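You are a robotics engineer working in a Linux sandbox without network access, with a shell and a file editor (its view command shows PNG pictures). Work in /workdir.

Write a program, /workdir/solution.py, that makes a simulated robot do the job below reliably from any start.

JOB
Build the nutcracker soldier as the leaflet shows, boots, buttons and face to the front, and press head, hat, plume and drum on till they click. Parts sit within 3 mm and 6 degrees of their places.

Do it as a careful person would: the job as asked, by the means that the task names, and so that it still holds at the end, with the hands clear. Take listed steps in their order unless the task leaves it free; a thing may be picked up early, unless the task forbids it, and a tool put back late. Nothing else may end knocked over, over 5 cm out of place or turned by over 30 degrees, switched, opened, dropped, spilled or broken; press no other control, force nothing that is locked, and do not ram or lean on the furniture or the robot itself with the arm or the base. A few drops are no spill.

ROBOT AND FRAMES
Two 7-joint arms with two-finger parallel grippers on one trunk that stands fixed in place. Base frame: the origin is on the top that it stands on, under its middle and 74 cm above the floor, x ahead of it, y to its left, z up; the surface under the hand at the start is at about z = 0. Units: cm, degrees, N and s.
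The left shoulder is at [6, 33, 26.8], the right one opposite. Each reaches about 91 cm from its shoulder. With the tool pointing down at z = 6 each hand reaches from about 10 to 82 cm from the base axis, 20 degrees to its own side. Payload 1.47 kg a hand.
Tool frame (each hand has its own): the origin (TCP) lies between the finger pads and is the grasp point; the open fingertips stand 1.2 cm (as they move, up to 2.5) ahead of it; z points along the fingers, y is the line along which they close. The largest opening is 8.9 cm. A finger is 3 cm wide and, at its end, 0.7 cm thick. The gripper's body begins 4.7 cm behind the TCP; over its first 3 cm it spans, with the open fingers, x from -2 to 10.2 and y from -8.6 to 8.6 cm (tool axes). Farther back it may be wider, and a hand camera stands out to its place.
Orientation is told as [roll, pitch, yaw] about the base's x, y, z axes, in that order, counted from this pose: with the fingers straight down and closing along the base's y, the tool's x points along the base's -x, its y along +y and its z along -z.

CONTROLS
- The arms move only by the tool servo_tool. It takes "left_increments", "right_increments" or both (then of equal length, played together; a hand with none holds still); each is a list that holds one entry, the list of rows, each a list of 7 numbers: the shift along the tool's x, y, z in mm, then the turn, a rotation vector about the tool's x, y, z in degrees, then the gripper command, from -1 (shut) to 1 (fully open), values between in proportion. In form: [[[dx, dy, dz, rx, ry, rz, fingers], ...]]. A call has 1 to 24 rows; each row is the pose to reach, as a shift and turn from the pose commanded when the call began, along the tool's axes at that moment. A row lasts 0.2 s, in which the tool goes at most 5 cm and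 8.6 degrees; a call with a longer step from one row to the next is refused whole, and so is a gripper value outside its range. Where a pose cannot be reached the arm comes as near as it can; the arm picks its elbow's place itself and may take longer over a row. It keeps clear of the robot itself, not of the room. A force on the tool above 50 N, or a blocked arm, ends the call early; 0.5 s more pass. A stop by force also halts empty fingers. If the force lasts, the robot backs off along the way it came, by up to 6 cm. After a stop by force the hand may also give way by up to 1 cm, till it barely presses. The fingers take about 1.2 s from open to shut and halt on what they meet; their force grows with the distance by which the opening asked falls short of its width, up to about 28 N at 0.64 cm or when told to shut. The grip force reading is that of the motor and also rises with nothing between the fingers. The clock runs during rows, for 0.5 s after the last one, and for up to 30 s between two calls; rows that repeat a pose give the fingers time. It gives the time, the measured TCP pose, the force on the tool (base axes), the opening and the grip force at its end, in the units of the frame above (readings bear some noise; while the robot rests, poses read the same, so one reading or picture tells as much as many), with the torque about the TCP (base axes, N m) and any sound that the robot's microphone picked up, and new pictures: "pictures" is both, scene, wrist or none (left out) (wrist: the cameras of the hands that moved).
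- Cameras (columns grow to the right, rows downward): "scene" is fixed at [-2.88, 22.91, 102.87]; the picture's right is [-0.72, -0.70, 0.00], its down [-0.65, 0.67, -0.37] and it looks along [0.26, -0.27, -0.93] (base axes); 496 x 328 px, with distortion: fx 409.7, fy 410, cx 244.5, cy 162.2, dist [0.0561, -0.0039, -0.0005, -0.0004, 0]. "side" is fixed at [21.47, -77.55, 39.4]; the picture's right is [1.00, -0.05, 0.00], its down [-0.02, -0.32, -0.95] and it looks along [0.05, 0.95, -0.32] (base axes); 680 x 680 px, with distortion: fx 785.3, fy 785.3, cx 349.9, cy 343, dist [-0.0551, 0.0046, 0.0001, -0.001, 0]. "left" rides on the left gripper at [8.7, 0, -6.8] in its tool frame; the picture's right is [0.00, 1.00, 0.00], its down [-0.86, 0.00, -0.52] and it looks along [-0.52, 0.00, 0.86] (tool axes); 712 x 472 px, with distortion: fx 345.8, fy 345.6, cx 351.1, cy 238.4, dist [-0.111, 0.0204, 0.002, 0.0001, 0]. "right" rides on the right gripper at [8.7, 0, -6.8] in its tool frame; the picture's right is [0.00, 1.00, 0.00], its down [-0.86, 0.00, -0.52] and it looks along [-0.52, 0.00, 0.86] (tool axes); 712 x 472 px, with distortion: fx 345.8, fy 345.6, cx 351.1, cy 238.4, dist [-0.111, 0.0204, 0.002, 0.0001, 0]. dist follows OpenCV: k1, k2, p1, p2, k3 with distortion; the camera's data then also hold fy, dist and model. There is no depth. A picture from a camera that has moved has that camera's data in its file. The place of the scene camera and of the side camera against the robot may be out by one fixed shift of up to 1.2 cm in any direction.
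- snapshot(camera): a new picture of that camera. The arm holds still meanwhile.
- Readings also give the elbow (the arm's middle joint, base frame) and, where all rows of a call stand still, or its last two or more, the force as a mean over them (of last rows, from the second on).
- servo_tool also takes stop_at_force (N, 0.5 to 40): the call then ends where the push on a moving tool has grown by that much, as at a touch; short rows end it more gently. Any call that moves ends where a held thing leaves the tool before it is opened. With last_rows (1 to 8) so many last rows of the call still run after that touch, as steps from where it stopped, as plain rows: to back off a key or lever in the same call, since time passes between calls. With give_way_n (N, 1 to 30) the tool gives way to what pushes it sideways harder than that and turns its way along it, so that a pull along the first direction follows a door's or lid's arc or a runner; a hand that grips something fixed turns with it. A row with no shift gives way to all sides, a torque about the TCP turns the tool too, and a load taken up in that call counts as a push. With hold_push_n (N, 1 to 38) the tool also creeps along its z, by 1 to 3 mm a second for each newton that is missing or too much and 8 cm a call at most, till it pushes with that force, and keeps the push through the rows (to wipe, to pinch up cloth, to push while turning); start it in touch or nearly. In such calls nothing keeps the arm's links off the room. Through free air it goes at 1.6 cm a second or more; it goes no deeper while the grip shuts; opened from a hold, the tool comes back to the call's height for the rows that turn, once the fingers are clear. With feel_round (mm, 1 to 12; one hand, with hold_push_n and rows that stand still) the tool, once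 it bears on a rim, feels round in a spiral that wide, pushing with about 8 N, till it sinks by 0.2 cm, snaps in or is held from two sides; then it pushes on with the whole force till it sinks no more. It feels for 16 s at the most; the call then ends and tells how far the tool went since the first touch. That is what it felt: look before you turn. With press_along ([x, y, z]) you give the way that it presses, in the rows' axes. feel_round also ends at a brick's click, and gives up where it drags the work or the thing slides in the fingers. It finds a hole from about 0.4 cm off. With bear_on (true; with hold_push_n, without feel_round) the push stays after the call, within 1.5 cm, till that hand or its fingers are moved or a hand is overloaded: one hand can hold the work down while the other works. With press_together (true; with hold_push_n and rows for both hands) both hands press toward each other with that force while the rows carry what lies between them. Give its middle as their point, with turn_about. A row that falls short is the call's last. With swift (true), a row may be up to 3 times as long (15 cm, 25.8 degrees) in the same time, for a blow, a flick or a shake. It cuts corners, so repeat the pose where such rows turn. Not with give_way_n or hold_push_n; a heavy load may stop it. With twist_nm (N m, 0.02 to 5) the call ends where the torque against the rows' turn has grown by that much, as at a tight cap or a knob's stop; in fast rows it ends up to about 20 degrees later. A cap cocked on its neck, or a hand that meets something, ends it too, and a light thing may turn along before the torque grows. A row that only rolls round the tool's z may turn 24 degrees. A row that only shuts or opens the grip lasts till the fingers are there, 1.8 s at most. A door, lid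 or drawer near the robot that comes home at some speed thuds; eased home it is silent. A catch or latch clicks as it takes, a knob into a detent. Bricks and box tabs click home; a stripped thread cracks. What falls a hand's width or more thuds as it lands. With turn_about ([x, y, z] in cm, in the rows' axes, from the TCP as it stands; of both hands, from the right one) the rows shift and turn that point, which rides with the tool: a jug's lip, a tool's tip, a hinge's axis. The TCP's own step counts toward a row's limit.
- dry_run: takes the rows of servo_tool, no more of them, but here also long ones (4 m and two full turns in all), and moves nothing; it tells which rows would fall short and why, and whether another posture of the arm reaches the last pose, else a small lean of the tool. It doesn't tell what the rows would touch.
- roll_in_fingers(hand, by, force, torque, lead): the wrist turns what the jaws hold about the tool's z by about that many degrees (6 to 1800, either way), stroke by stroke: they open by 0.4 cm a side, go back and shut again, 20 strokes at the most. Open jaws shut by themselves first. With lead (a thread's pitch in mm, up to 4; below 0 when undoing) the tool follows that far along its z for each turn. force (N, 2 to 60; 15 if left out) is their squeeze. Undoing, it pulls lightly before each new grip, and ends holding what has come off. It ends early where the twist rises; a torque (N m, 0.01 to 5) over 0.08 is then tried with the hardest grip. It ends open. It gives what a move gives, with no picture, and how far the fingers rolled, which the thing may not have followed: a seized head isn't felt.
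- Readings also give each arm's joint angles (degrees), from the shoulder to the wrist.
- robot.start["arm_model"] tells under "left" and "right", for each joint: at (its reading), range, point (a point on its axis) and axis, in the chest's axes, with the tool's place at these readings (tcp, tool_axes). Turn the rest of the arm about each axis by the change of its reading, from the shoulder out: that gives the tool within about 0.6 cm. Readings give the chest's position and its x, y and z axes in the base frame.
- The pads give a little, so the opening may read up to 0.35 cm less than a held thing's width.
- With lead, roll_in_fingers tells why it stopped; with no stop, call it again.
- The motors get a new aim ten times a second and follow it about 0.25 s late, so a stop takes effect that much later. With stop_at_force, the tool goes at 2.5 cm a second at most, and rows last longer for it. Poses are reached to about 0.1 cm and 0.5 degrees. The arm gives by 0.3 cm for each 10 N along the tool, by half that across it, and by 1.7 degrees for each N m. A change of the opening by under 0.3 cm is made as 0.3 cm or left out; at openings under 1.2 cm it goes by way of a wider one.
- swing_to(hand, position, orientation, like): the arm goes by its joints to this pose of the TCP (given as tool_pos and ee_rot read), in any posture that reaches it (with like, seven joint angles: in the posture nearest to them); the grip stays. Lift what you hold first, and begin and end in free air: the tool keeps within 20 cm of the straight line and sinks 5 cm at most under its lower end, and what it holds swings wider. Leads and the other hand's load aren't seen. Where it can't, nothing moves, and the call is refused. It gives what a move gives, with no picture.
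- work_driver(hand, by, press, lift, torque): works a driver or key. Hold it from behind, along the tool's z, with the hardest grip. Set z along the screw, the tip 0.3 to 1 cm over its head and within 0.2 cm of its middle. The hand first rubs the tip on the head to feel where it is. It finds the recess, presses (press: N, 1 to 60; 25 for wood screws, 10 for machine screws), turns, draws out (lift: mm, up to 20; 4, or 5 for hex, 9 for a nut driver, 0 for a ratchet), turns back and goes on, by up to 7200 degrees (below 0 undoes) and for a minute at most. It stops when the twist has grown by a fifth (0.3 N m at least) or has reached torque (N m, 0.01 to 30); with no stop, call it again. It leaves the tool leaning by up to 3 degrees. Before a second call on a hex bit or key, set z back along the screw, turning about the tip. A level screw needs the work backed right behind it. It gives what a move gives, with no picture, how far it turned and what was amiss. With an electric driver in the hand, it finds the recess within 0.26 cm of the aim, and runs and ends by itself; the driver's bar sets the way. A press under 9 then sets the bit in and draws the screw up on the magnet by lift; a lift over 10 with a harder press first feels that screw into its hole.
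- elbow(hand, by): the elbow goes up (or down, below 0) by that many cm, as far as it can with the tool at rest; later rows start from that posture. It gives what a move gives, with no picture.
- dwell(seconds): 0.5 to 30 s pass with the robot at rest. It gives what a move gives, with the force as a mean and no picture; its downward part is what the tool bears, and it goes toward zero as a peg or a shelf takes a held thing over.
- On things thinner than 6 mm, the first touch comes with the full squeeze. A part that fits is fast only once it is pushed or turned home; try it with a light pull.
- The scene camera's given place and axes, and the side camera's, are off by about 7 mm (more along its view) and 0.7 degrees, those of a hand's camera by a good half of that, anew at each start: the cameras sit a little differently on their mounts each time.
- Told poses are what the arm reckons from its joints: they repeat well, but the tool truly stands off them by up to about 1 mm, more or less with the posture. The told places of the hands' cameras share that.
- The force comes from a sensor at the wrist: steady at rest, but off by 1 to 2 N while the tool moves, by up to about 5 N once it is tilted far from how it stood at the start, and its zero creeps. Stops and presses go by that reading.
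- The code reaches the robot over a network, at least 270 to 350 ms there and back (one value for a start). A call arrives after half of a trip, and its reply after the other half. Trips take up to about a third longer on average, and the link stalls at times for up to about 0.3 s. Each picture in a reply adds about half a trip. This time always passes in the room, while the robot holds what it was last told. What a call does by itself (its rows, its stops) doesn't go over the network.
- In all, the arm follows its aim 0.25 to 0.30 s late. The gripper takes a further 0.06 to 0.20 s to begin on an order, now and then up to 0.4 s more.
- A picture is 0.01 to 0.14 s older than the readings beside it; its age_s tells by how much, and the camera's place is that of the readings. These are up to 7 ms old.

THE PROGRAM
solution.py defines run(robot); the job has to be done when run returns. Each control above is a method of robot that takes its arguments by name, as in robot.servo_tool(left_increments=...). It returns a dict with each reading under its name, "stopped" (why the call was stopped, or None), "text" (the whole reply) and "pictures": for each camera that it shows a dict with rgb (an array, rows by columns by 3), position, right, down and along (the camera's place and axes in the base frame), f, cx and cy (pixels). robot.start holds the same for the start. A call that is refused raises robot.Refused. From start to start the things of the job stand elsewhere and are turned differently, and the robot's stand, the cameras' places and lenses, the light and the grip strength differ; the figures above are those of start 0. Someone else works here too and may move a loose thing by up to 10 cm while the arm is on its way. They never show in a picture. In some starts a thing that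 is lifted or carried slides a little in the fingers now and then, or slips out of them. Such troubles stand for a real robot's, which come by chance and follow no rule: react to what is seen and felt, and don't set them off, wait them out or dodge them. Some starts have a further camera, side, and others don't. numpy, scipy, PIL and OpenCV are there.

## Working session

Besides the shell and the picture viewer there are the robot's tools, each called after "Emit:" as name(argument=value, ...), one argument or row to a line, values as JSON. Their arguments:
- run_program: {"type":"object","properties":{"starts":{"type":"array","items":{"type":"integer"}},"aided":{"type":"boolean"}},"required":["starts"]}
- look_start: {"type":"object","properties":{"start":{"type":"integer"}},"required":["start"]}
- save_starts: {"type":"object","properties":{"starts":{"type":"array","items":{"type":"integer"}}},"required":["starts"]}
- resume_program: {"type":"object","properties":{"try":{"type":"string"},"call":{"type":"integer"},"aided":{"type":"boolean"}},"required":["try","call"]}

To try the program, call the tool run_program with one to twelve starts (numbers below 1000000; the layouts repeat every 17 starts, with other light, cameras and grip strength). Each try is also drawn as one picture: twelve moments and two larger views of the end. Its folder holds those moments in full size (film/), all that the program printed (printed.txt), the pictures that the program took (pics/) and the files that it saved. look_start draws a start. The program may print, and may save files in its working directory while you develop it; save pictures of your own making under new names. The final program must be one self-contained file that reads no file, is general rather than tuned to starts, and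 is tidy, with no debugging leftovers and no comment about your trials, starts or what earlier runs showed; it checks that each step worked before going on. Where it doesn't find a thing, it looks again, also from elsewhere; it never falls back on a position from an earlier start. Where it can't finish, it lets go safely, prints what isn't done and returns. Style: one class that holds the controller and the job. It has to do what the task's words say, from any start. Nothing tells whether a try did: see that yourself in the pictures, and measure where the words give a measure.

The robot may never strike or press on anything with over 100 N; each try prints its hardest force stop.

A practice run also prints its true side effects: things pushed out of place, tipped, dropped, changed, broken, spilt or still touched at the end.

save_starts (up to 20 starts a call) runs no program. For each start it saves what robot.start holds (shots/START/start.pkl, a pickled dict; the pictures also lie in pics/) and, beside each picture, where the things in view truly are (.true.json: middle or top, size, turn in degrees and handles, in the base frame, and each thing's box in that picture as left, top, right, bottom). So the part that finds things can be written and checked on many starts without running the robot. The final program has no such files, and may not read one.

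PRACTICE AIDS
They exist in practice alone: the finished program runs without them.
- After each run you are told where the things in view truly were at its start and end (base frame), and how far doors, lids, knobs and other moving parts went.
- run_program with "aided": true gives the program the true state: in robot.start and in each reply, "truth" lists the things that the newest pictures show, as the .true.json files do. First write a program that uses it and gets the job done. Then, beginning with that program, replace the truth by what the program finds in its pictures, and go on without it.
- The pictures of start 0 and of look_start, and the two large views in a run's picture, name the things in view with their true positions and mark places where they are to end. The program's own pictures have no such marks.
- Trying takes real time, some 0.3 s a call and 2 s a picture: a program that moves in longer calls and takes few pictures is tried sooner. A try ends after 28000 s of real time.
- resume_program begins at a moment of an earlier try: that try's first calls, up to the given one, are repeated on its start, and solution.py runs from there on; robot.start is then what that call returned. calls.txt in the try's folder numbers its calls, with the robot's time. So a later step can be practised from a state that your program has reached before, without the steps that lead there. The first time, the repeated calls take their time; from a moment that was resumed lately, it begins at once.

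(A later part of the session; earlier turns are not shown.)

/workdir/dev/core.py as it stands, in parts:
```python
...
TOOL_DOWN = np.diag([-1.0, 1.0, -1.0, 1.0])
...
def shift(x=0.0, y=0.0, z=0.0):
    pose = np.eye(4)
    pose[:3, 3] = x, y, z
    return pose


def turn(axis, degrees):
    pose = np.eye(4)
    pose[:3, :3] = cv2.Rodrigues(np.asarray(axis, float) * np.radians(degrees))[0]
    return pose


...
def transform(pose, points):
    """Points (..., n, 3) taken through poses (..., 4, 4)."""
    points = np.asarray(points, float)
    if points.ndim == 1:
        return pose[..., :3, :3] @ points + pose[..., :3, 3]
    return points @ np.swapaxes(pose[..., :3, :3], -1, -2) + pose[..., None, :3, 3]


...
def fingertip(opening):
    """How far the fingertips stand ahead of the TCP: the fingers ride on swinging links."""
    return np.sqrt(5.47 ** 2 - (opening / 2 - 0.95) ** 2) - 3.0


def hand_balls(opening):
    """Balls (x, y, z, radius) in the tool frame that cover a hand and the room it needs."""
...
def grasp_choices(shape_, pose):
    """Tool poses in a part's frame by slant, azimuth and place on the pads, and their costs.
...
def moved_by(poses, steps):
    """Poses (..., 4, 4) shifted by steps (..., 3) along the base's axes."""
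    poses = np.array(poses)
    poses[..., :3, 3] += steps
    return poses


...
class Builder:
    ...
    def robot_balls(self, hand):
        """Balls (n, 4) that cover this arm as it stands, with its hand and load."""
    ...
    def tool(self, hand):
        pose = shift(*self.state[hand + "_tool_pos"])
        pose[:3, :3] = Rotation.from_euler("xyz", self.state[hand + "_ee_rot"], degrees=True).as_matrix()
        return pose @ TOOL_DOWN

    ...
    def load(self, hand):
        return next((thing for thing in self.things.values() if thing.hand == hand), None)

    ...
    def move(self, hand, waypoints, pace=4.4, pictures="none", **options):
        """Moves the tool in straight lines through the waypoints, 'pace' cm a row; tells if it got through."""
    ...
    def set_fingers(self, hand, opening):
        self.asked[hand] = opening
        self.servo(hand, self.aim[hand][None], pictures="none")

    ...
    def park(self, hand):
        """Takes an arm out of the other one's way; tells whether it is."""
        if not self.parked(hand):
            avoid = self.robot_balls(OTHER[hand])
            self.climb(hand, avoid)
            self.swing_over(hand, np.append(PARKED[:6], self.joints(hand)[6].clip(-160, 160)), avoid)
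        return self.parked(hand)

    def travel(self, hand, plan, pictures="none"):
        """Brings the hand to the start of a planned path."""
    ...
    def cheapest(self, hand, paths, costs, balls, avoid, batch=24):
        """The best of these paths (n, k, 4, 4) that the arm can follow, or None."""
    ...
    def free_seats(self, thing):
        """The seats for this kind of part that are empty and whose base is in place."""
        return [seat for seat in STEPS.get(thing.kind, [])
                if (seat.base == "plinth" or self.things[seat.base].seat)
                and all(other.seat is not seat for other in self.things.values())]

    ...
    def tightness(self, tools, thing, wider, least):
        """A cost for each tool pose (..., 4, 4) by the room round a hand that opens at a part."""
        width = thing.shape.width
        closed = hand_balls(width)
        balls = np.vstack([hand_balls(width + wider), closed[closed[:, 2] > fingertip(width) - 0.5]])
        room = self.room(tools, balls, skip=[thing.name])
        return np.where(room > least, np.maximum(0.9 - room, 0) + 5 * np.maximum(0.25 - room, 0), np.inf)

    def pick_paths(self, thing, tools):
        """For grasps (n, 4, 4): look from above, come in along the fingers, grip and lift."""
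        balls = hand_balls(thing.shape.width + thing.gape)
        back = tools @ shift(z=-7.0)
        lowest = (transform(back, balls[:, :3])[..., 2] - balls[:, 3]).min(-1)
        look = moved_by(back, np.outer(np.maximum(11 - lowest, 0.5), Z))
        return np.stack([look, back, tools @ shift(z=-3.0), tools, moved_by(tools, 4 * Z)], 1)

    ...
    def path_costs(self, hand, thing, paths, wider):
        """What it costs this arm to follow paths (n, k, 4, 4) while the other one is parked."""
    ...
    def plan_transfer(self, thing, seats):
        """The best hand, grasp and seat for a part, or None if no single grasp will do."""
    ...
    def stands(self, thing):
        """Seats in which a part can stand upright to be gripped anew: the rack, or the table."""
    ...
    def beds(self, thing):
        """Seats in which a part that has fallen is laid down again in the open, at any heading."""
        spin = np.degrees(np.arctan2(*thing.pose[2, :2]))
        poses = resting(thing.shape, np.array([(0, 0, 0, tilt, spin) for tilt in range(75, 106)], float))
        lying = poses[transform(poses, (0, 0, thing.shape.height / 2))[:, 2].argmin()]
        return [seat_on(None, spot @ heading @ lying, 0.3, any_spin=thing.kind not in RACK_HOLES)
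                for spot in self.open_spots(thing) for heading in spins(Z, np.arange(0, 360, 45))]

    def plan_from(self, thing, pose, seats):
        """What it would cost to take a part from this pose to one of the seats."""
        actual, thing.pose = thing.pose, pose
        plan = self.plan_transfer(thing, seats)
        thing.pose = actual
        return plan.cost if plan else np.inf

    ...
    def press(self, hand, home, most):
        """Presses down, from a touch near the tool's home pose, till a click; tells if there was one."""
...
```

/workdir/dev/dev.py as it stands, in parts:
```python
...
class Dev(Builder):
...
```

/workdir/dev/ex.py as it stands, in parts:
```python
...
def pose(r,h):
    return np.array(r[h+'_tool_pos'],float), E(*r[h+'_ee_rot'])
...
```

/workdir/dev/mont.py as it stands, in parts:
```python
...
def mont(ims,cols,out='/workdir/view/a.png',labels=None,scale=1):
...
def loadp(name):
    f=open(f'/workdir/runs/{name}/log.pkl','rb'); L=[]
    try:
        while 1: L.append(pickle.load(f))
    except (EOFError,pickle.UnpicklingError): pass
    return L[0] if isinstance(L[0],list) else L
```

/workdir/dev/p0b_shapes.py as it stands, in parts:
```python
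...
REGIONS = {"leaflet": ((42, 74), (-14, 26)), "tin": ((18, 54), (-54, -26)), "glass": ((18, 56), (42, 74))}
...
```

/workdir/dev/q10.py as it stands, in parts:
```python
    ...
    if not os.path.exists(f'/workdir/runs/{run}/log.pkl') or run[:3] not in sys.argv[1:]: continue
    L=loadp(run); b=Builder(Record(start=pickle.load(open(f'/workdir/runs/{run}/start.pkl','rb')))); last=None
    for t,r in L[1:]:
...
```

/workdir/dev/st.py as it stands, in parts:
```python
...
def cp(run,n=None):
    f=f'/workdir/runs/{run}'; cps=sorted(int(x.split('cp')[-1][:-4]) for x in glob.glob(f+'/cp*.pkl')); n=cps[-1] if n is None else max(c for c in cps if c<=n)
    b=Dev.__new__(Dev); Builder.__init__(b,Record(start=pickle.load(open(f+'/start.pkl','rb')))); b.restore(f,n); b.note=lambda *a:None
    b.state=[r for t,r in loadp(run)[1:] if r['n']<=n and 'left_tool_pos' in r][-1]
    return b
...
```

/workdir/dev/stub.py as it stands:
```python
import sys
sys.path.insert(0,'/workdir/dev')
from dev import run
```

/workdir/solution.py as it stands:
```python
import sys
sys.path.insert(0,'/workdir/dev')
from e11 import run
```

View /workdir/view/a.png

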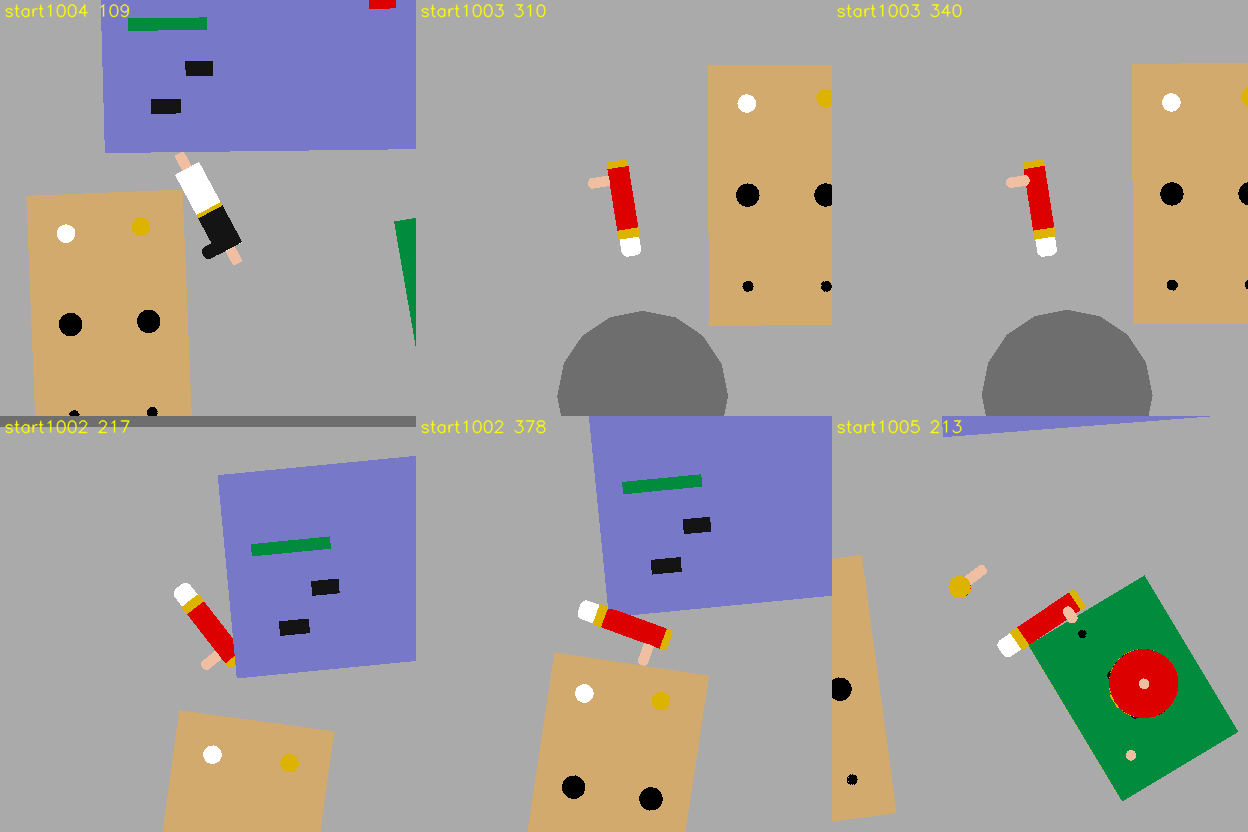

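```bash
cd /workdir/dev; export OMP_NUM_THREADS=1 OPENBLAS_NUM_THREADS=1; cat > q29.py <<'EOF'
from st import *
L=loadp('024_start1003')
for t,r in L[1:]:
    if 349<=r['n']<=362: print(r['n'],r['args'][0],len(r['args'][1].get('left_increments',[[]])[0]),np.round(r['left_tool_pos'],0),np.round(r['left_ee_rot'],0),np.round(r['left_joint angles'],0),np.round(r['left_wrist_force'],0),np.round(r['left_elbow'],0),r['stopped'])
b=cp('024_start1003',310); t=b.things['one arm']; seats=b.free_seats(t)
g,own=grasp_choices(t.shape,t.pose); u=np.isfinite(own)
for gape in (1.6,.7):
    t.gape=gape
    c=b.tightness(t.pose@g[u],t,gape,.12); tools=(t.pose@g[u])[np.isfinite(c)]
    pc=[b.path_costs(h,t,b.pick_paths(t,tools),gape) for h in HANDS]
    print(gape,np.isfinite(c).sum(),[np.isfinite(p).sum() for p in pc],[p.min() for p in pc])
    print('direct',b.plan_transfer(t,seats)); st=b.stands(t); print('stand',[s.offset[:3,3] for s in st],b.plan_transfer(t,st))
    for bed in b.beds(t):
        p=b.plan_transfer(t,[bed]); print(bed.offset[:3,3],p and round(p.cost,1),p and (b.plan_from(t,bed.offset,seats),b.plan_from(t,bed.offset,st)))
    break
EOF
python q29.py
```

```text
349 servo_tool 0 [23. 62. 62.] [  5.  -1. -75.] [  75.   -8. -125.   37.   -3.  136.   51.] [ 1.  1. -0.] [ 8. 41. 55.] None
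350 servo_tool 0 [23. 62. 62.] [  5.  -1. -75.] [  75.   -8. -125.   37.   -3.  136.   51.] [ 1.  1. -0.] [ 8. 41. 55.] None
351 servo_tool 0 [23. 62. 62.] [  5.  -1. -75.] [  75.   -8. -125.   37.   -3.  136.   51.] [ 1.  1. -0.] [ 8. 41. 55.] None
352 swing_to 0 [23. 62. 62.] [  5.  -1. -75.] [  75.   -8. -125.   37.   -3.  136.   51.] [ 1.  0. -0.] [ 8. 41. 55.] None
354 servo_tool 9 [21. 66. 49.] [  8. -21. -92.] [  53.   -3. -126.   71.   13.  125.   23.] [ 1.  0. -0.] [ 7. 39. 56.] None
355 swing_to 0 [21. 66. 42.] [ 13. -31. -99.] [  32.  -10. -101.   84.   11.  120.   21.] [ 0. -0. -1.] [ 3. 41. 55.] stopped (left hand): the force on the tool passed its limit at 50 N (the readings are from after the stop); the commanded pose is now the measured one
356 swing_to 0 [20. 65. 41.] [ 13. -32. -99.] [ 30. -11. -99.  85.  11. 120.  21.] [ 1.  0. -0.] [ 3. 41. 55.] stopped (left hand): the arm was blocked; the commanded pose is now the measured one
357 swing_to 0 [20. 65. 41.] [  15.  -31. -101.] [ 29. -11. -98.  85.  11. 120.  19.] [1. 0. 0.] [ 3. 41. 55.] stopped (left hand): the arm was blocked (hand on something outside); the commanded pose is now the measured one
358 servo_tool 24 [20. 64. 41.] [  14.  -32. -101.] [ 17.  -1. -94.  87.  17. 122.  11.] [ 1.  0. -0.] [ 7. 38. 56.] stopped in row 2 (left hand): the arm was blocked (hand on something outside); the commanded pose is now the measured one
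359 swing_to 0 [32. 22. 36.] [ -0.   0. 180.] [ 24. -38.  -1. 128.  -0.  90.  23.] [ 1.  0. -0.] [-6. 39. 53.] None
360 servo_tool 2 [32. 22. 36.] [  0.  -0. 180.] [ 24. -38.  -1. 128.  -0.  90.  23.] [ 1.  0. -0.] [-6. 39. 53.] None
361 servo_tool 14 [28. 32. 36.] [  0.  -0. -90.] [ -6. -50.   5. 134.   4.  96.  87.] [1. 0. 0.] [-13.  31.  50.] None
362 swing_to 0 [23. 62. 62.] [  3.  -4. -38.] [  74.   -8. -124.   36.   -4.  136.   89.] [ 1.  0. -0.] [ 8. 41. 55.] None
1.6 18 [np.int64(0), np.int64(0)] [np.float64(inf), np.float64(inf)]
direct None
stand [array([-3. ,  0. ,  0.5]), array([3. , 0. , 0.5])] None
[42.   40.5   0.85] None None
[38.82 39.18  0.85] None None
[37.5  36.    0.85] None None
[38.82 32.82  0.85] None None
[42.   31.5   0.85] None None
[45.18 32.82  0.85] None None
[46.5  36.    0.85] None None
[45.18 39.18  0.85] None None
[ 28.   -11.5    0.85] None None
[ 24.82 -12.82   0.85] None None
[ 23.5  -16.     0.85] None None
[ 24.82 -19.18   0.85] None None
[ 28.   -20.5    0.85] None None
[ 31.18 -19.18   0.85] None None
[ 32.5  -16.     0.85] None None
[ 31.18 -12.82   0.85] None None
```

```bash
cd /workdir/dev; export OMP_NUM_THREADS=1 OPENBLAS_NUM_THREADS=1; cat > q30.py <<'EOF'
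from st import *
ims=[];lab=[]
for f in sorted(glob.glob('/workdir/runs/024*/start.pkl')):
    s=pickle.load(open(f,'rb')); print(f[14:28],list(s['pictures']))
    if 'side' in s['pictures']: ims.append(cv2.resize(s['pictures']['side']['rgb'],(420,420))); lab.append(f[18:28])
mont(ims[:6],3,labels=lab[:6])
EOF
python q30.py; ls ../runs/024_start1003/film
```

```text
024_start1000/ ['scene', 'right', 'left', 'side']
024_start1001/ ['scene', 'right', 'left', 'side']
024_start1002/ ['scene', 'right', 'left', 'side']
024_start1003/ ['scene', 'right', 'left', 'side']
024_start1004/ ['scene', 'right', 'left', 'side']
024_start1005/ ['scene', 'right', 'left', 'side']
024_start1006/ ['scene', 'right', 'left', 'side']
024_start1007/ ['scene', 'right', 'left', 'side']
024_start106/s ['scene', 'right', 'left', 'side']
024_start109/s ['scene', 'right', 'left', 'side']
00_0s.png
01_74s.png
02_120s.png
03_222s.png
04_384s.png
05_630s.png
06_901s.png
07_1234s.png
08_1529s.png
09_1897s.png
10_2217s.png
11_2644s.png
```

View /workdir/view/a.png

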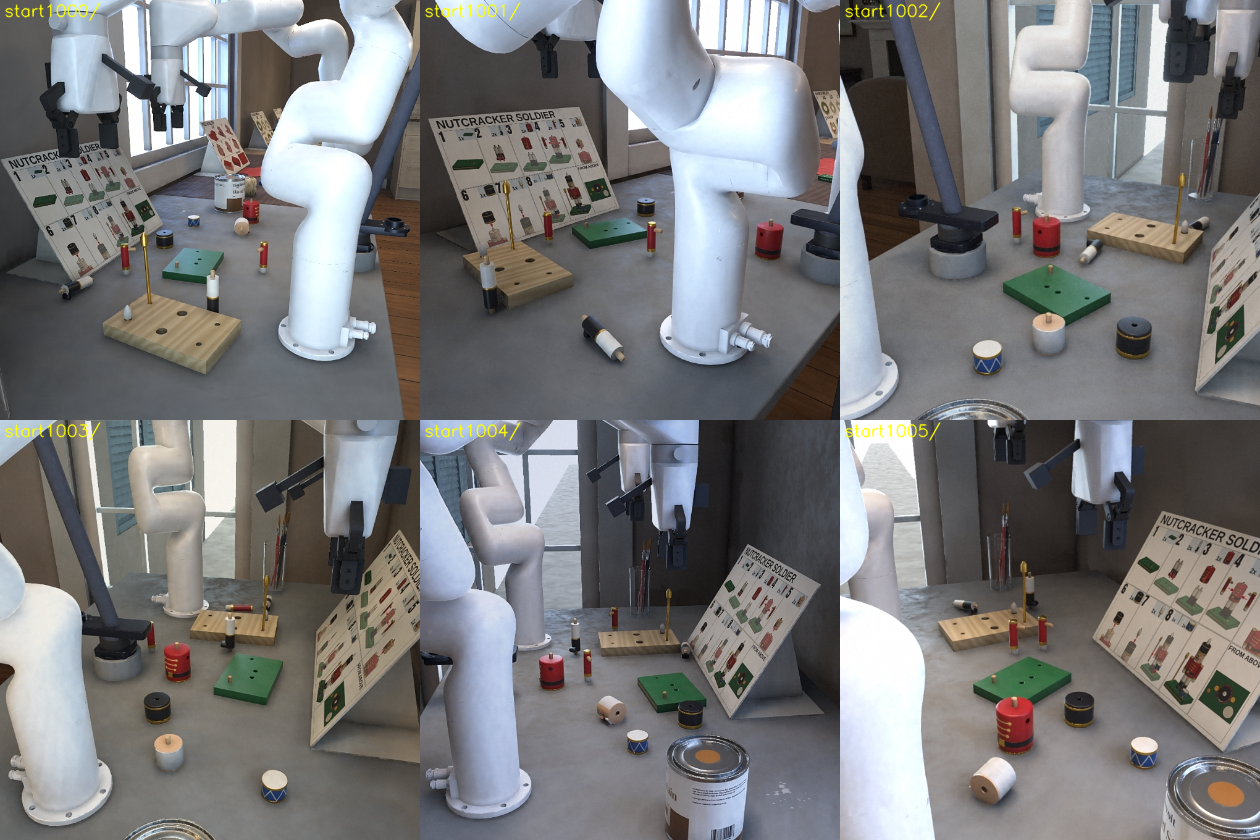

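```bash
cd /workdir/dev; export OMP_NUM_THREADS=1 OPENBLAS_NUM_THREADS=1; cat > q31.py <<'EOF'
from st import *
L=loadp('024_start1003'); b=cp('024_start1003',349)
print({k:b.things[k].pose[:3,3] for k in b.things if k in REGIONS},list(b.things))
for t,r in L[1:]:
    if r['n'] in(349,354,355,356,357,358):
        b.state=r; B=b.robot_balls('left'); k=np.argsort(-(B[:,1]+B[:,3]))[:3]; print(r['n'],B[k].round(1).tolist(), r['left_moment'])
    if r['n']==355: print(r['text'][:900]); print(r['args'])
ims=[];lab=[]
for t,r in L[1:]:
    for h,p in (r.get('pictures') or {}).items():
        if h in HANDS and p['along'][1]>0.55 and p['along'][2]>-0.75 and p['position'][1]>-5: ims.append(p['rgb']); lab.append('%d %s'%(r['n'],np.round(p['position'])))
print(lab); mont(ims[:4],2,labels=lab[:4])
EOF
python q31.py; sed -n '/^REGIONS/,/^$/p' p0b_shapes.py; grep -n "WHOLE_TABLE =" p0*.py
```

```text
{'leaflet': array([50.14,  3.42, -0.1 ]), 'tin': array([ 26.71, -48.85,   0.  ]), 'glass': array([28.91, 49.01, -2.  ])} ['plinth', 'rack', 'leaflet', 'tin', 'staff', 'plume', 'coat', 'hat', 'drum', 'head', 'one leg', 'other leg', 'one arm', 'other arm', 'glass']
349 [[19.9, 71.2, 69.6, 3.0], [20.3, 69.0, 71.5, 1.7], [20.7, 67.2, 72.7, 1.7]] [-0.09, 0.12, 0.01]
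354 [[20.5, 77.7, 52.8, 3.0], [18.0, 75.0, 71.9, 4.5], [20.2, 76.2, 55.4, 1.7]] [-0.08, 0.13, -0.04]
355 [[17.0, 78.9, 62.5, 4.5], [20.6, 78.0, 43.5, 3.0], [17.6, 76.5, 58.8, 4.5]] [-0.05, 0.08, -0.02]
clock: 1336.1
left_tool_pos: [20.58, 65.75, 41.65]
left_ee_rot: [13.1, -30.8, -98.8]
left_wrist_force: [0.4, -0.2, -0.7]
left_moment: [-0.05, 0.08, -0.02]
left_opening: 0.0
left_gripper_force: 0.1
left_joint angles: [31.5, -10.4, -100.9, 84.0, 11.2, 120.3, 21.0]
left_elbow: [3.31, 40.7, 55.38]
right_tool_pos: [23.02, -61.94, 61.82]
right_ee_rot: [-2.2, -4.7, 26.9]
right_wrist_force: [0.3, 0.2, 1.1]
right_moment: [-0.03, 0.06, 0.0]
right_opening: 0.0
right_gripper_force: 23.0
right_joint angles: [74.8, -6.4, -128.2, 38.2, -1.1, 134.9, 98.8]
right_elbow: [8.3, -40.4, 55.59]
the left wrist leant on something, up to 59 N
chest position: [0.01, 0.02, 26.79]
chest axes: [[1.0, 0.0, 0.0], [0.0, 1.0, 0.0], [0.0, 0.0, 1.0]]
hardest press of base, trunk or arm so far: 59 N
stops so far: 1, the hardest at 50 N
stopped (left hand): the force on the tool passed its limit at 50 N (the readings are fro
('swing_to', {'hand': 'left', 'position': [18.60295900002188, 48.846126440120685, 32.63358608652867], 'orientation': [-0.5097754121463971, -11.926494211327986, -109.22550865378629], 'like': [-54.07939613307038, -44.32140175061414, -0.5916901776737425, 135.77233850019297, 2.464240358365698, 100.13589224572101, 16.452486728947754]})
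356 [[16.6, 79.0, 62.0, 4.5], [17.2, 76.6, 58.3, 4.5], [20.3, 77.8, 43.0, 3.0]] [-0.07, 0.1, -0.06]
357 [[16.6, 79.0, 62.0, 4.5], [17.3, 76.5, 58.3, 4.5], [20.7, 77.7, 43.0, 3.0]] [-0.06, 0.14, -0.07]
358 [[16.3, 77.7, 62.0, 4.5], [17.0, 75.3, 58.3, 4.5], [20.3, 76.4, 43.0, 3.0]] [-0.07, 0.12, -0.05]
['47 [20. -2. 18.]', '53 [22. -2. 13.]', '98 [18. 14. 22.]', '99 [18. 14. 19.]', '135 [20. 25. 14.]', '139 [35. 24. 13.]', '141 [25. 23. 18.]', '142 [26. 25. 10.]', '145 [27. 26. 12.]', '153 [27. 17. 21.]', '158 [37. 20. 17.]', '166 [35. 20. 16.]', '168 [34. 21. 18.]', '169 [33. 22. 10.]', '172 [33. 23. 11.]', '228 [40. 21. 21.]', '234 [37. 23. 15.]', '238 [42. 24. 18.]', '239 [41. 25. 12.]', '242 [41. 26. 13.]', '250 [41. 11. 20.]', '259 [41. 11. 15.]', '261 [35. 13. 18.]', '262 [35. 14. 12.]', '265 [35. 14. 13.]', '322 [22. 19. 25.]', '331 [23. 22. 17.]', '369 [22. 24. 17.]', '384 [23. 16. 31.]', '390 [24. 24. 17.]', '414 [24. 25. 17.]', '435 [ 7. 14. 31.]', '447 [23. 22. 17.]', '496 [17.  7.  9.]', '497 [17.  7.  7.]', '502 [17.  5. 21.]']
REGIONS = {"leaflet": ((42, 74), (-14, 26)), "tin": ((18, 54), (-54, -26)), "glass": ((18, 56), (42, 74))}
RACK_HOLES = {"leg": (-7, RACK_TOP - 1.3), "arm": (0, 0.5), "staff": (7, 0.5), "plume": (7, RACK_TOP - 1.2)}
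# Where fingertips press on a part that clicks: the height on it and their opening.
PRESS_AT = {"head": (3.8, 1.4), "hat": (3.8, 0.0), "plume": (3.6, 0.5), "drum": (2.77, 0.0)}
PARTS_REGION, WHOLE_TABLE = ((-6, 62), (-42, 58)), ((-12, 72), (-60, 74))

p0b_shapes.py:181:PARTS_REGION, WHOLE_TABLE = ((-6, 62), (-42, 58)), ((-12, 72), (-60, 74))
```

View /workdir/view/a.png

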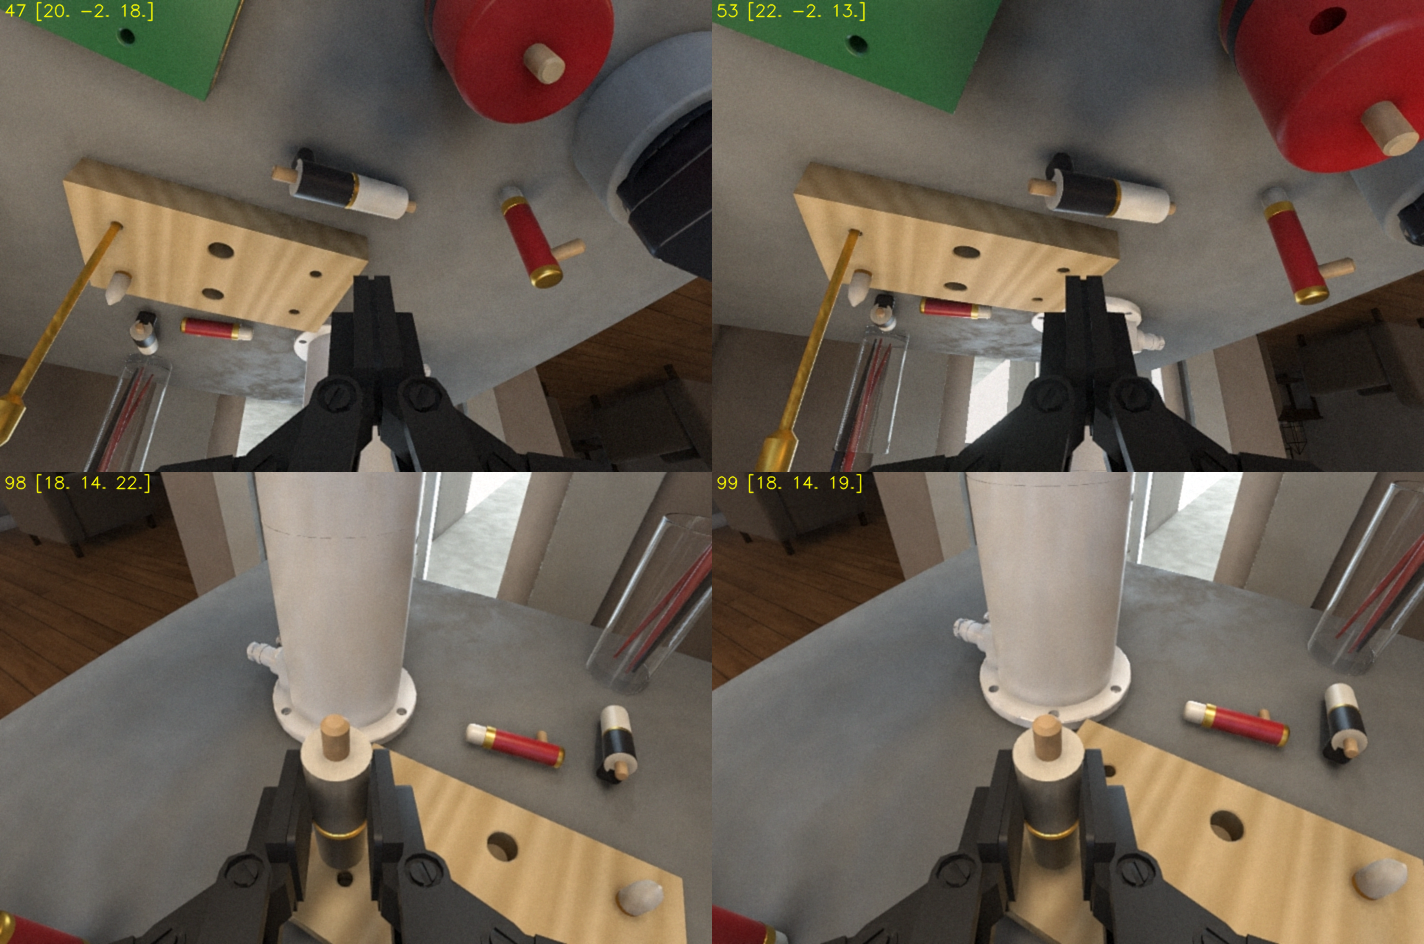

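```bash
cd /workdir/dev; export OMP_NUM_THREADS=1 OPENBLAS_NUM_THREADS=1; cat > q32.py <<'EOF'
from st import *
import re
for f in sorted(glob.glob('/workdir/runs/02[0-4]*/log.pkl')+glob.glob('/workdir/runs/01[7-9]*/log.pkl')):
    run=f.split('/')[-2]
    try: b=cp(run)
    except Exception: continue
    for t in b.things.values(): t.hand=None
    lo,hi=np.full(3,99.),np.full(3,-99.); ev=[]
    fh=open(f,'rb'); pickle.load(fh)
    while True:
        try: t,r=pickle.load(fh)
        except EOFError: break
        if 'left_tool_pos' not in r: continue
        b.state=r
        for h in HANDS:
            B=b.robot_balls(h); lo=np.minimum(lo,(B[:,:3]-B[:,3:]).min(0)); hi=np.maximum(hi,(B[:,:3]+B[:,3:]).max(0))
        ev+=[(r['n'],l) for l in r['text'].split('\n') if 'leant' in l or 'touch' in l and 'stopped' not in l or 'brush' in l]
    g=b.things['glass'].pose[:2,3]
    print(run,g.round(0),lo.round(0),hi.round(0),'rel',(hi[:2]-g).round(0),ev[:3],re.findall('hardest press.*',r['text']))
EOF
python q32.py 2>&1 | cut -c1-230
cat > q33.py <<'EOF'
from st import *
ims=[]
for run in ('024_start1003','024_start1004'):
  s=pickle.load(open(f'/workdir/runs/{run}/start.pkl','rb'))
  for c in ('side','scene'):
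    p=s['pictures'][c]; k=1 if c=='side' else 680/496; im=cv2.resize(p['rgb'],None,fx=k,fy=k)
    R=np.array([p['right'],p['down'],p['along']])
    def pr(P):
        q=(np.array(P,float)-p['position'])@R.T; return cv2.projectPoints(q,np.zeros(3),np.zeros(3),np.array([[p['f'],0,p['cx']],[0,p['fy'],p['cy']],[0,0,1]]),np.array(p['dist']))[0][:,0]*k
    for x in (60,70,80,90):
        q=pr([(x,y,0) for y in range(0,91,10)]).astype(np.int32); cv2.polylines(im,[q],False,(255,255,0)); cv2.putText(im,'x%d'%x,tuple(q[4].tolist()),0,.4,(255,255,0))
    for y in (60,70,80,90):
        q=pr([(x,y,0) for x in range(0,91,10)]).astype(np.int32); cv2.polylines(im,[q],False,(0,255,255)); cv2.putText(im,'y%d'%y,tuple(q[4].tolist()),0,.4,(0,255,255))
    ims.append(im[:449])
mont(ims,2)
EOF
python q33.py
```

```text
019_start0 [29. 49.] [-19. -74.   0.] [56. 74. 96.] rel [27. 25.] [] []
019_start1 [39. 53.] [-19. -74.   1.] [60. 73. 91.] rel [22. 21.] [] []
019_start10 [29. 58.] [-20. -74.   0.] [ 57.  77. 105.] rel [28. 19.] [] []
019_start11 [39. 58.] [-20. -74.   0.] [68. 78. 91.] rel [29. 20.] [] []
019_start12 [43. 52.] [-25. -73.   1.] [66. 75. 91.] rel [24. 23.] [] []
019_start3 [45. 67.] [-20. -74.   0.] [64. 78. 91.] rel [19. 11.] [] []
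019_start5 [39. 48.] [-20. -73.   1.] [58. 72. 91.] rel [19. 24.] [] []
019_start6 [29. 49.] [-24. -73.   0.] [59. 74. 98.] rel [30. 25.] [] []
019_start7 [39. 49.] [-21. -74.   0.] [68. 73. 91.] rel [29. 25.] [] []
019_start8 [39. 49.] [-23. -74.   0.] [ 58.  74. 101.] rel [19. 26.] [] []
021_start0 [29. 49.] [-19. -73.   0.] [57. 74. 95.] rel [28. 25.] [] []
021_start13 [34. 66.] [-19. -73.   3.] [57. 74. 91.] rel [23.  8.] [] []
021_start14 [44. 64.] [-26. -74.   0.] [67. 80. 91.] rel [23. 16.] [] []
021_start15 [45. 66.] [-31. -74.   0.] [ 66.  75. 100.] rel [21.  9.] [] []
021_start16 [34. 54.] [-19. -73.   0.] [54. 74. 91.] rel [20. 20.] [] []
021_start2 [39. 58.] [-29. -73.  -0.] [60. 76. 91.] rel [22. 18.] [] []
021_start4 [34. 49.] [-19. -73.   0.] [54. 74. 94.] rel [20. 25.] [] []
021_start7 [39. 48.] [-20. -74.   0.] [ 68.  74. 102.] rel [29. 26.] [] []
021_start8 [39. 49.] [-23. -74.   0.] [ 70.  74. 101.] rel [31. 25.] [] []
021_start9 [39. 58.] [-19. -73.   0.] [62. 74. 91.] rel [23. 16.] [] []
024_start1000 [45. 67.] [-21. -74.   0.] [72. 75. 91.] rel [27.  8.] [] []
024_start1001 [45. 66.] [-19. -73.   0.] [67. 74. 91.] rel [22.  8.] [] []
024_start1002 [34. 54.] [-19. -73.   0.] [ 60.  73. 101.] rel [26. 20.] [] []
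024_start1003 [29. 49.] [-28. -73.   0.] [60. 83. 98.] rel [31. 34.] [(355, 'the left wrist leant on something, up to 59 N'), (356, 'the left wrist leant on something, up to 52 N'), (357, 'the left wrist leant on something, up to 
024_start1004 [39. 54.] [-19. -73.   0.] [55. 73. 91.] rel [16. 19.] [] []
024_start1005 [39. 58.] [-24. -73.   0.] [64. 76. 95.] rel [25. 18.] [] []
024_start1006 [46. 67.] [-20. -74.   0.] [67. 74. 91.] rel [22.  7.] [] []
024_start1007 [34. 48.] [-19. -73.   0.] [56. 72. 91.] rel [22. 24.] [] []
024_start106 [34. 49.] [-19. -73.   0.] [68. 74. 96.] rel [34. 25.] [] []
024_start109 [39. 48.] [-19. -73.   0.] [68. 74. 91.] rel [29. 26.] [] []
```

View /workdir/view/a.png

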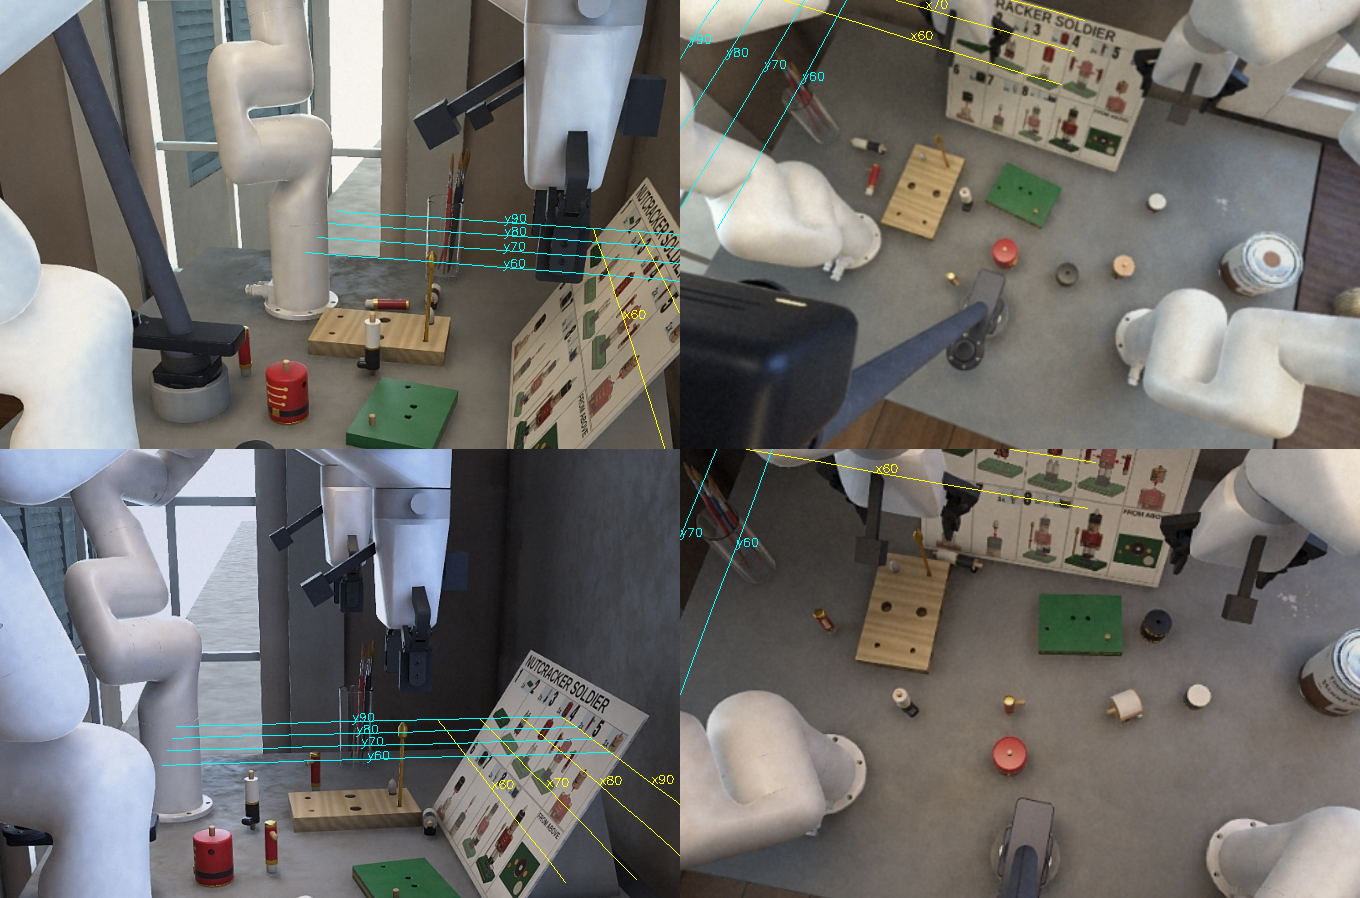

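```bash
cd /workdir/dev; cat e12.py | head -30; grep -E "arm (plan|reach|SHOVE)" ../runs/0{12,13,14,15,16,17,18,19,21}*_start0/notes.txt | cut -c1-170; cat > e13.py <<'EOF'
"""where are the walls?"""
from dev import *
def run(robot):
    b=Dev(robot); b.park('right'); h='left'; b.set_fingers(h,0.0)
    def probe(p,heading,far):
        pose=shift(*p)@turn(Z,heading)@turn(Y,-70)@TOOL_DOWN@turn(Z,180)
        plan=b.cheapest(h,pose[None,None],np.zeros(1),hand_balls(0),b.robot_balls('right'))
        if not plan: pose=pose@turn(Z,180); plan=b.cheapest(h,pose[None,None],np.zeros(1),hand_balls(0),b.robot_balls('right'))
        if not plan or not b.travel(h,plan): print('no',p); return
        way=turn(Z,heading)[:3,0]; b.move(h,[moved_by(pose,far*way)],pace=.5,stop_at_force=3,pictures='wrist')
        print(p,heading,transform(b.tool(h),(0,0,fingertip(0))),b.state['stopped'] and 'touch'); b.move(h,[pose],pace=2)
    for p in [(52,20,42),(52,-5,42),(52,-30,42),(52,45,42),(52,20,65)]: probe(p,0,30)
    for p in [(42,62,42),(30,66,42),(42,62,60)]: probe(p,90,26)
EOF
sed 's/from dev import run/from e13 import run/' stub.py > ../solution.py
```

```text
from dev import *
import dev
from tv import kind_of
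class E(Dev):
    def truth(s,t):
        r=s.call('snapshot',camera='scene'); Q=[q for q in r['truth'] if kind_of(q['name'])==t.kind]
        if not Q: r=s.call('snapshot',camera='side' if 'side' in s.first['pictures'] else 'scene'); Q=[q for q in r['truth'] if kind_of(q['name'])==t.kind]
        if not Q: return np.zeros(3),0
        q=min(Q,key=lambda q:np.linalg.norm(q['centre']-s.middle(t))); return np.array(q['centre']),q['yaw']
    def drag(s,t,mode,lean,force):
        s.park('left'); s.park('right'); a,ya=s.truth(t)
        ax=unit(t.pose[:3,2]*[1,1,0]); side=np.cross(Z,ax); c=transform(t.pose,(0,0,t.shape.holds[len(t.shape.holds)//2]))
        opts=[]
        for sg in (1,-1):
            d=sg*(ax if mode=='axial' else side)
            for roll in (0,90,180,270):
                if mode=='roll' and roll%180: continue
                R=frame(d,np.cross(Z,d),Z,np.zeros(3))@turn(Y,lean)@turn(Z,roll)@TOOL_DOWN
                low=(1.5 if roll%180==0 else .7)*np.sin(np.radians(lean))
                if mode=='push': p=c*[1,1,0]+[0,0,.4+low]-d*(t.shape.width/2+2.5)
                else: p=c+(t.shape.width/2+low)*Z+(d*1.0 if mode=='roll' else 0)
                T=shift(*p)@R@shift(z=-fingertip(0)); opts.append((d,np.array([moved_by(T,5*Z),moved_by(T,.7*Z),T,moved_by(T,5*d)])))
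        paths=np.array([o[1] for o in opts]); cost=np.array([np.linalg.norm((c+6*o[0])[:2]-[25,np.sign(c[1])*25])/10*0 for o in opts])
        plan=s.reach_for(t,paths,cost,0.0)
        if not plan: s.note('TRIAL no plan',t.name,mode,lean); return
        h=plan.hand; d=opts[plan.index][0]; rest=s.force(h)
        if mode=='push': s.move(h,plan.path[2:],pace=.3,stop_at_force=8); f=s.force(h)-rest
        else:
            s.move(h,[moved_by(plan.path[2],-.4*Z)],pace=.15,stop_at_force=2); dz=s.tool(h)[2,3]-plan.path[2][2,3]
            s.servo(h,moved_by([s.aim[h]]*20,np.outer(np.maximum(np.arange(-3,17),0)/16*4.5,d)),pictures='none',hold_push_n=float(max(force+rest[2],1)),press_along=(-s.aim[h][2,:3]).tolist()); f=s.force(h)-rest
../runs/019_start0/notes.txt:184 635 other arm plan right coat 3.9 [   1.38   -0.      7.13 -178.46    0.     23.49]
../runs/019_start0/notes.txt:203 688 one arm plan left None 16.9 [  0.51  -2.24   2.83 -78.62 -98.54 -45.39]
../runs/019_start0/notes.txt:227 783 one arm plan left rack 8.7 [   0.35   -2.07    5.   -110.35   93.09   45.71]
../runs/019_start0/notes.txt:255 864 one arm plan right coat 2.0 [  1.01  -0.27   5.37  23.49 178.46   0.  ]
../runs/021_start0/notes.txt:138 515 other arm plan right coat 3.9 [   1.38   -0.      7.13 -178.46    0.     23.49]
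../runs/021_start0/notes.txt:161 593 other arm plan right rack 9.6 [  0.44  -2.1    4.73 -79.61 -97.96 -45.96]
../runs/021_start0/notes.txt:188 670 other arm plan right coat 1.2 [  0.87   0.     6.23   0.   165.     0.  ]
../runs/021_start0/notes.txt:208 724 one arm plan left None 16.4 [   0.51   -2.24    4.73 -102.27   81.74   59.05]
../runs/021_start0/notes.txt:245 872 one arm plan right rack 8.6 [   0.44   -2.05    5.   -112.66   91.02   46.67]
../runs/021_start0/notes.txt:278 968 one arm plan right coat 1.8 [  1.01  -0.27   5.37  23.49 178.46   0.  ]grep: ../runs/012*_start0/notes.txt: No such file or directory
grep: ../runs/014*_start0/notes.txt: No such file or directory
grep: ../runs/015*_start0/notes.txt: No such file or directory
grep: ../runs/016*_start0/notes.txt: No such file or directory
grep: ../runs/017*_start0/notes.txt: No such file or directory
grep: ../runs/018*_start0/notes.txt: No such file or directory
```

Emit:
run_program(
  starts=[0],
  aided=true,
)

```text
start 0: the program ran to its end; ended at 108 s after 31 calls; force stops 0; side effects: none; picture: runs/025_start0/film.png
truly, at the start (base frame, cm): nutcracker plinth middle [27.9, 0.7, 1.6], turned -99.0 degrees; booted leg middle [27.8, 38.4, 1.1], turned 180.0 degrees; booted leg middle [21.4, 11.7, 4.8], turned -87.0 degrees; soldier coat middle [13.2, -0.2, 3.9], turned -19.0 degrees; soldier arm middle [4.2, 7.6, 3.7], turned 60.0 degrees; soldier arm middle [20.4, 35.2, 0.7], turned -81.0 degrees; gilt staff middle [28.7, 19.1, 8.3], turned -90.0 degrees; soldier head middle [18.4, -24.3, 2.6], turned -114.0 degrees; soldier hat middle [13.3, -13.8, 1.9], turned -120.0 degrees; hat plume middle [28.5, 25.0, 3.2], turned -90.0 degrees; toy drum middle [35.1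, -27.6, 1.4], turned -72.0 degrees; nutcracker leaflet middle [50.3, 3.5, 13.3], turned -91.0 degrees; art brush middle [29.0, 48.2, 12.6], turned -72.0 degrees; art brush middle [30.0, 48.8, 12.6], turned -40.0 degrees; art brush middle [30.5, 50.5, 12.6], turned 8.0 degrees; drying rack middle [21.5, 22.0, 1.2], turned -90.0 degrees
truly, at the end (base frame, cm): nutcracker plinth middle [27.9, 0.7, 1.6], turned -99.0 degrees; booted leg middle [27.8, 38.4, 1.1], turned 180.0 degrees; booted leg middle [21.4, 11.7, 4.8], turned -87.0 degrees; soldier coat middle [13.2, -0.2, 3.9], turned -19.0 degrees; soldier arm middle [4.2, 7.6, 3.7], turned 60.0 degrees; soldier arm middle [20.4, 35.2, 0.7], turned -81.0 degrees; gilt staff middle [28.7, 19.1, 8.3], turned -90.0 degrees; soldier head middle [18.4, -24.3, 2.6], turned -114.0 degrees; soldier hat middle [13.3, -13.8, 1.9], turned -120.0 degrees; hat plume middle [28.5, 25.0, 3.2], turned -90.0 degrees; toy drum middle [35.1, -27.6, 1.4], turned -72.0 degrees
(52, 20, 42) 0 [64.46 19.98 41.24] touch
(52, -5, 42) 0 [64.43 -4.92 41.07] touch
(52, -30, 42) 0 [ 58.04 -29.82  41.23] None
(52, 45, 42) 0 [64.44 45.01 41.31] touch
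(52, 20, 65) 0 [64.42 20.04 64.06] touch
(42, 62, 42) 90 [42.02 84.44 41.27] touch
(30, 66, 42) 90 [30.01 83.58 41.2 ] touch
(42, 62, 60) 90 [41.94 84.41 59.31] touch
```

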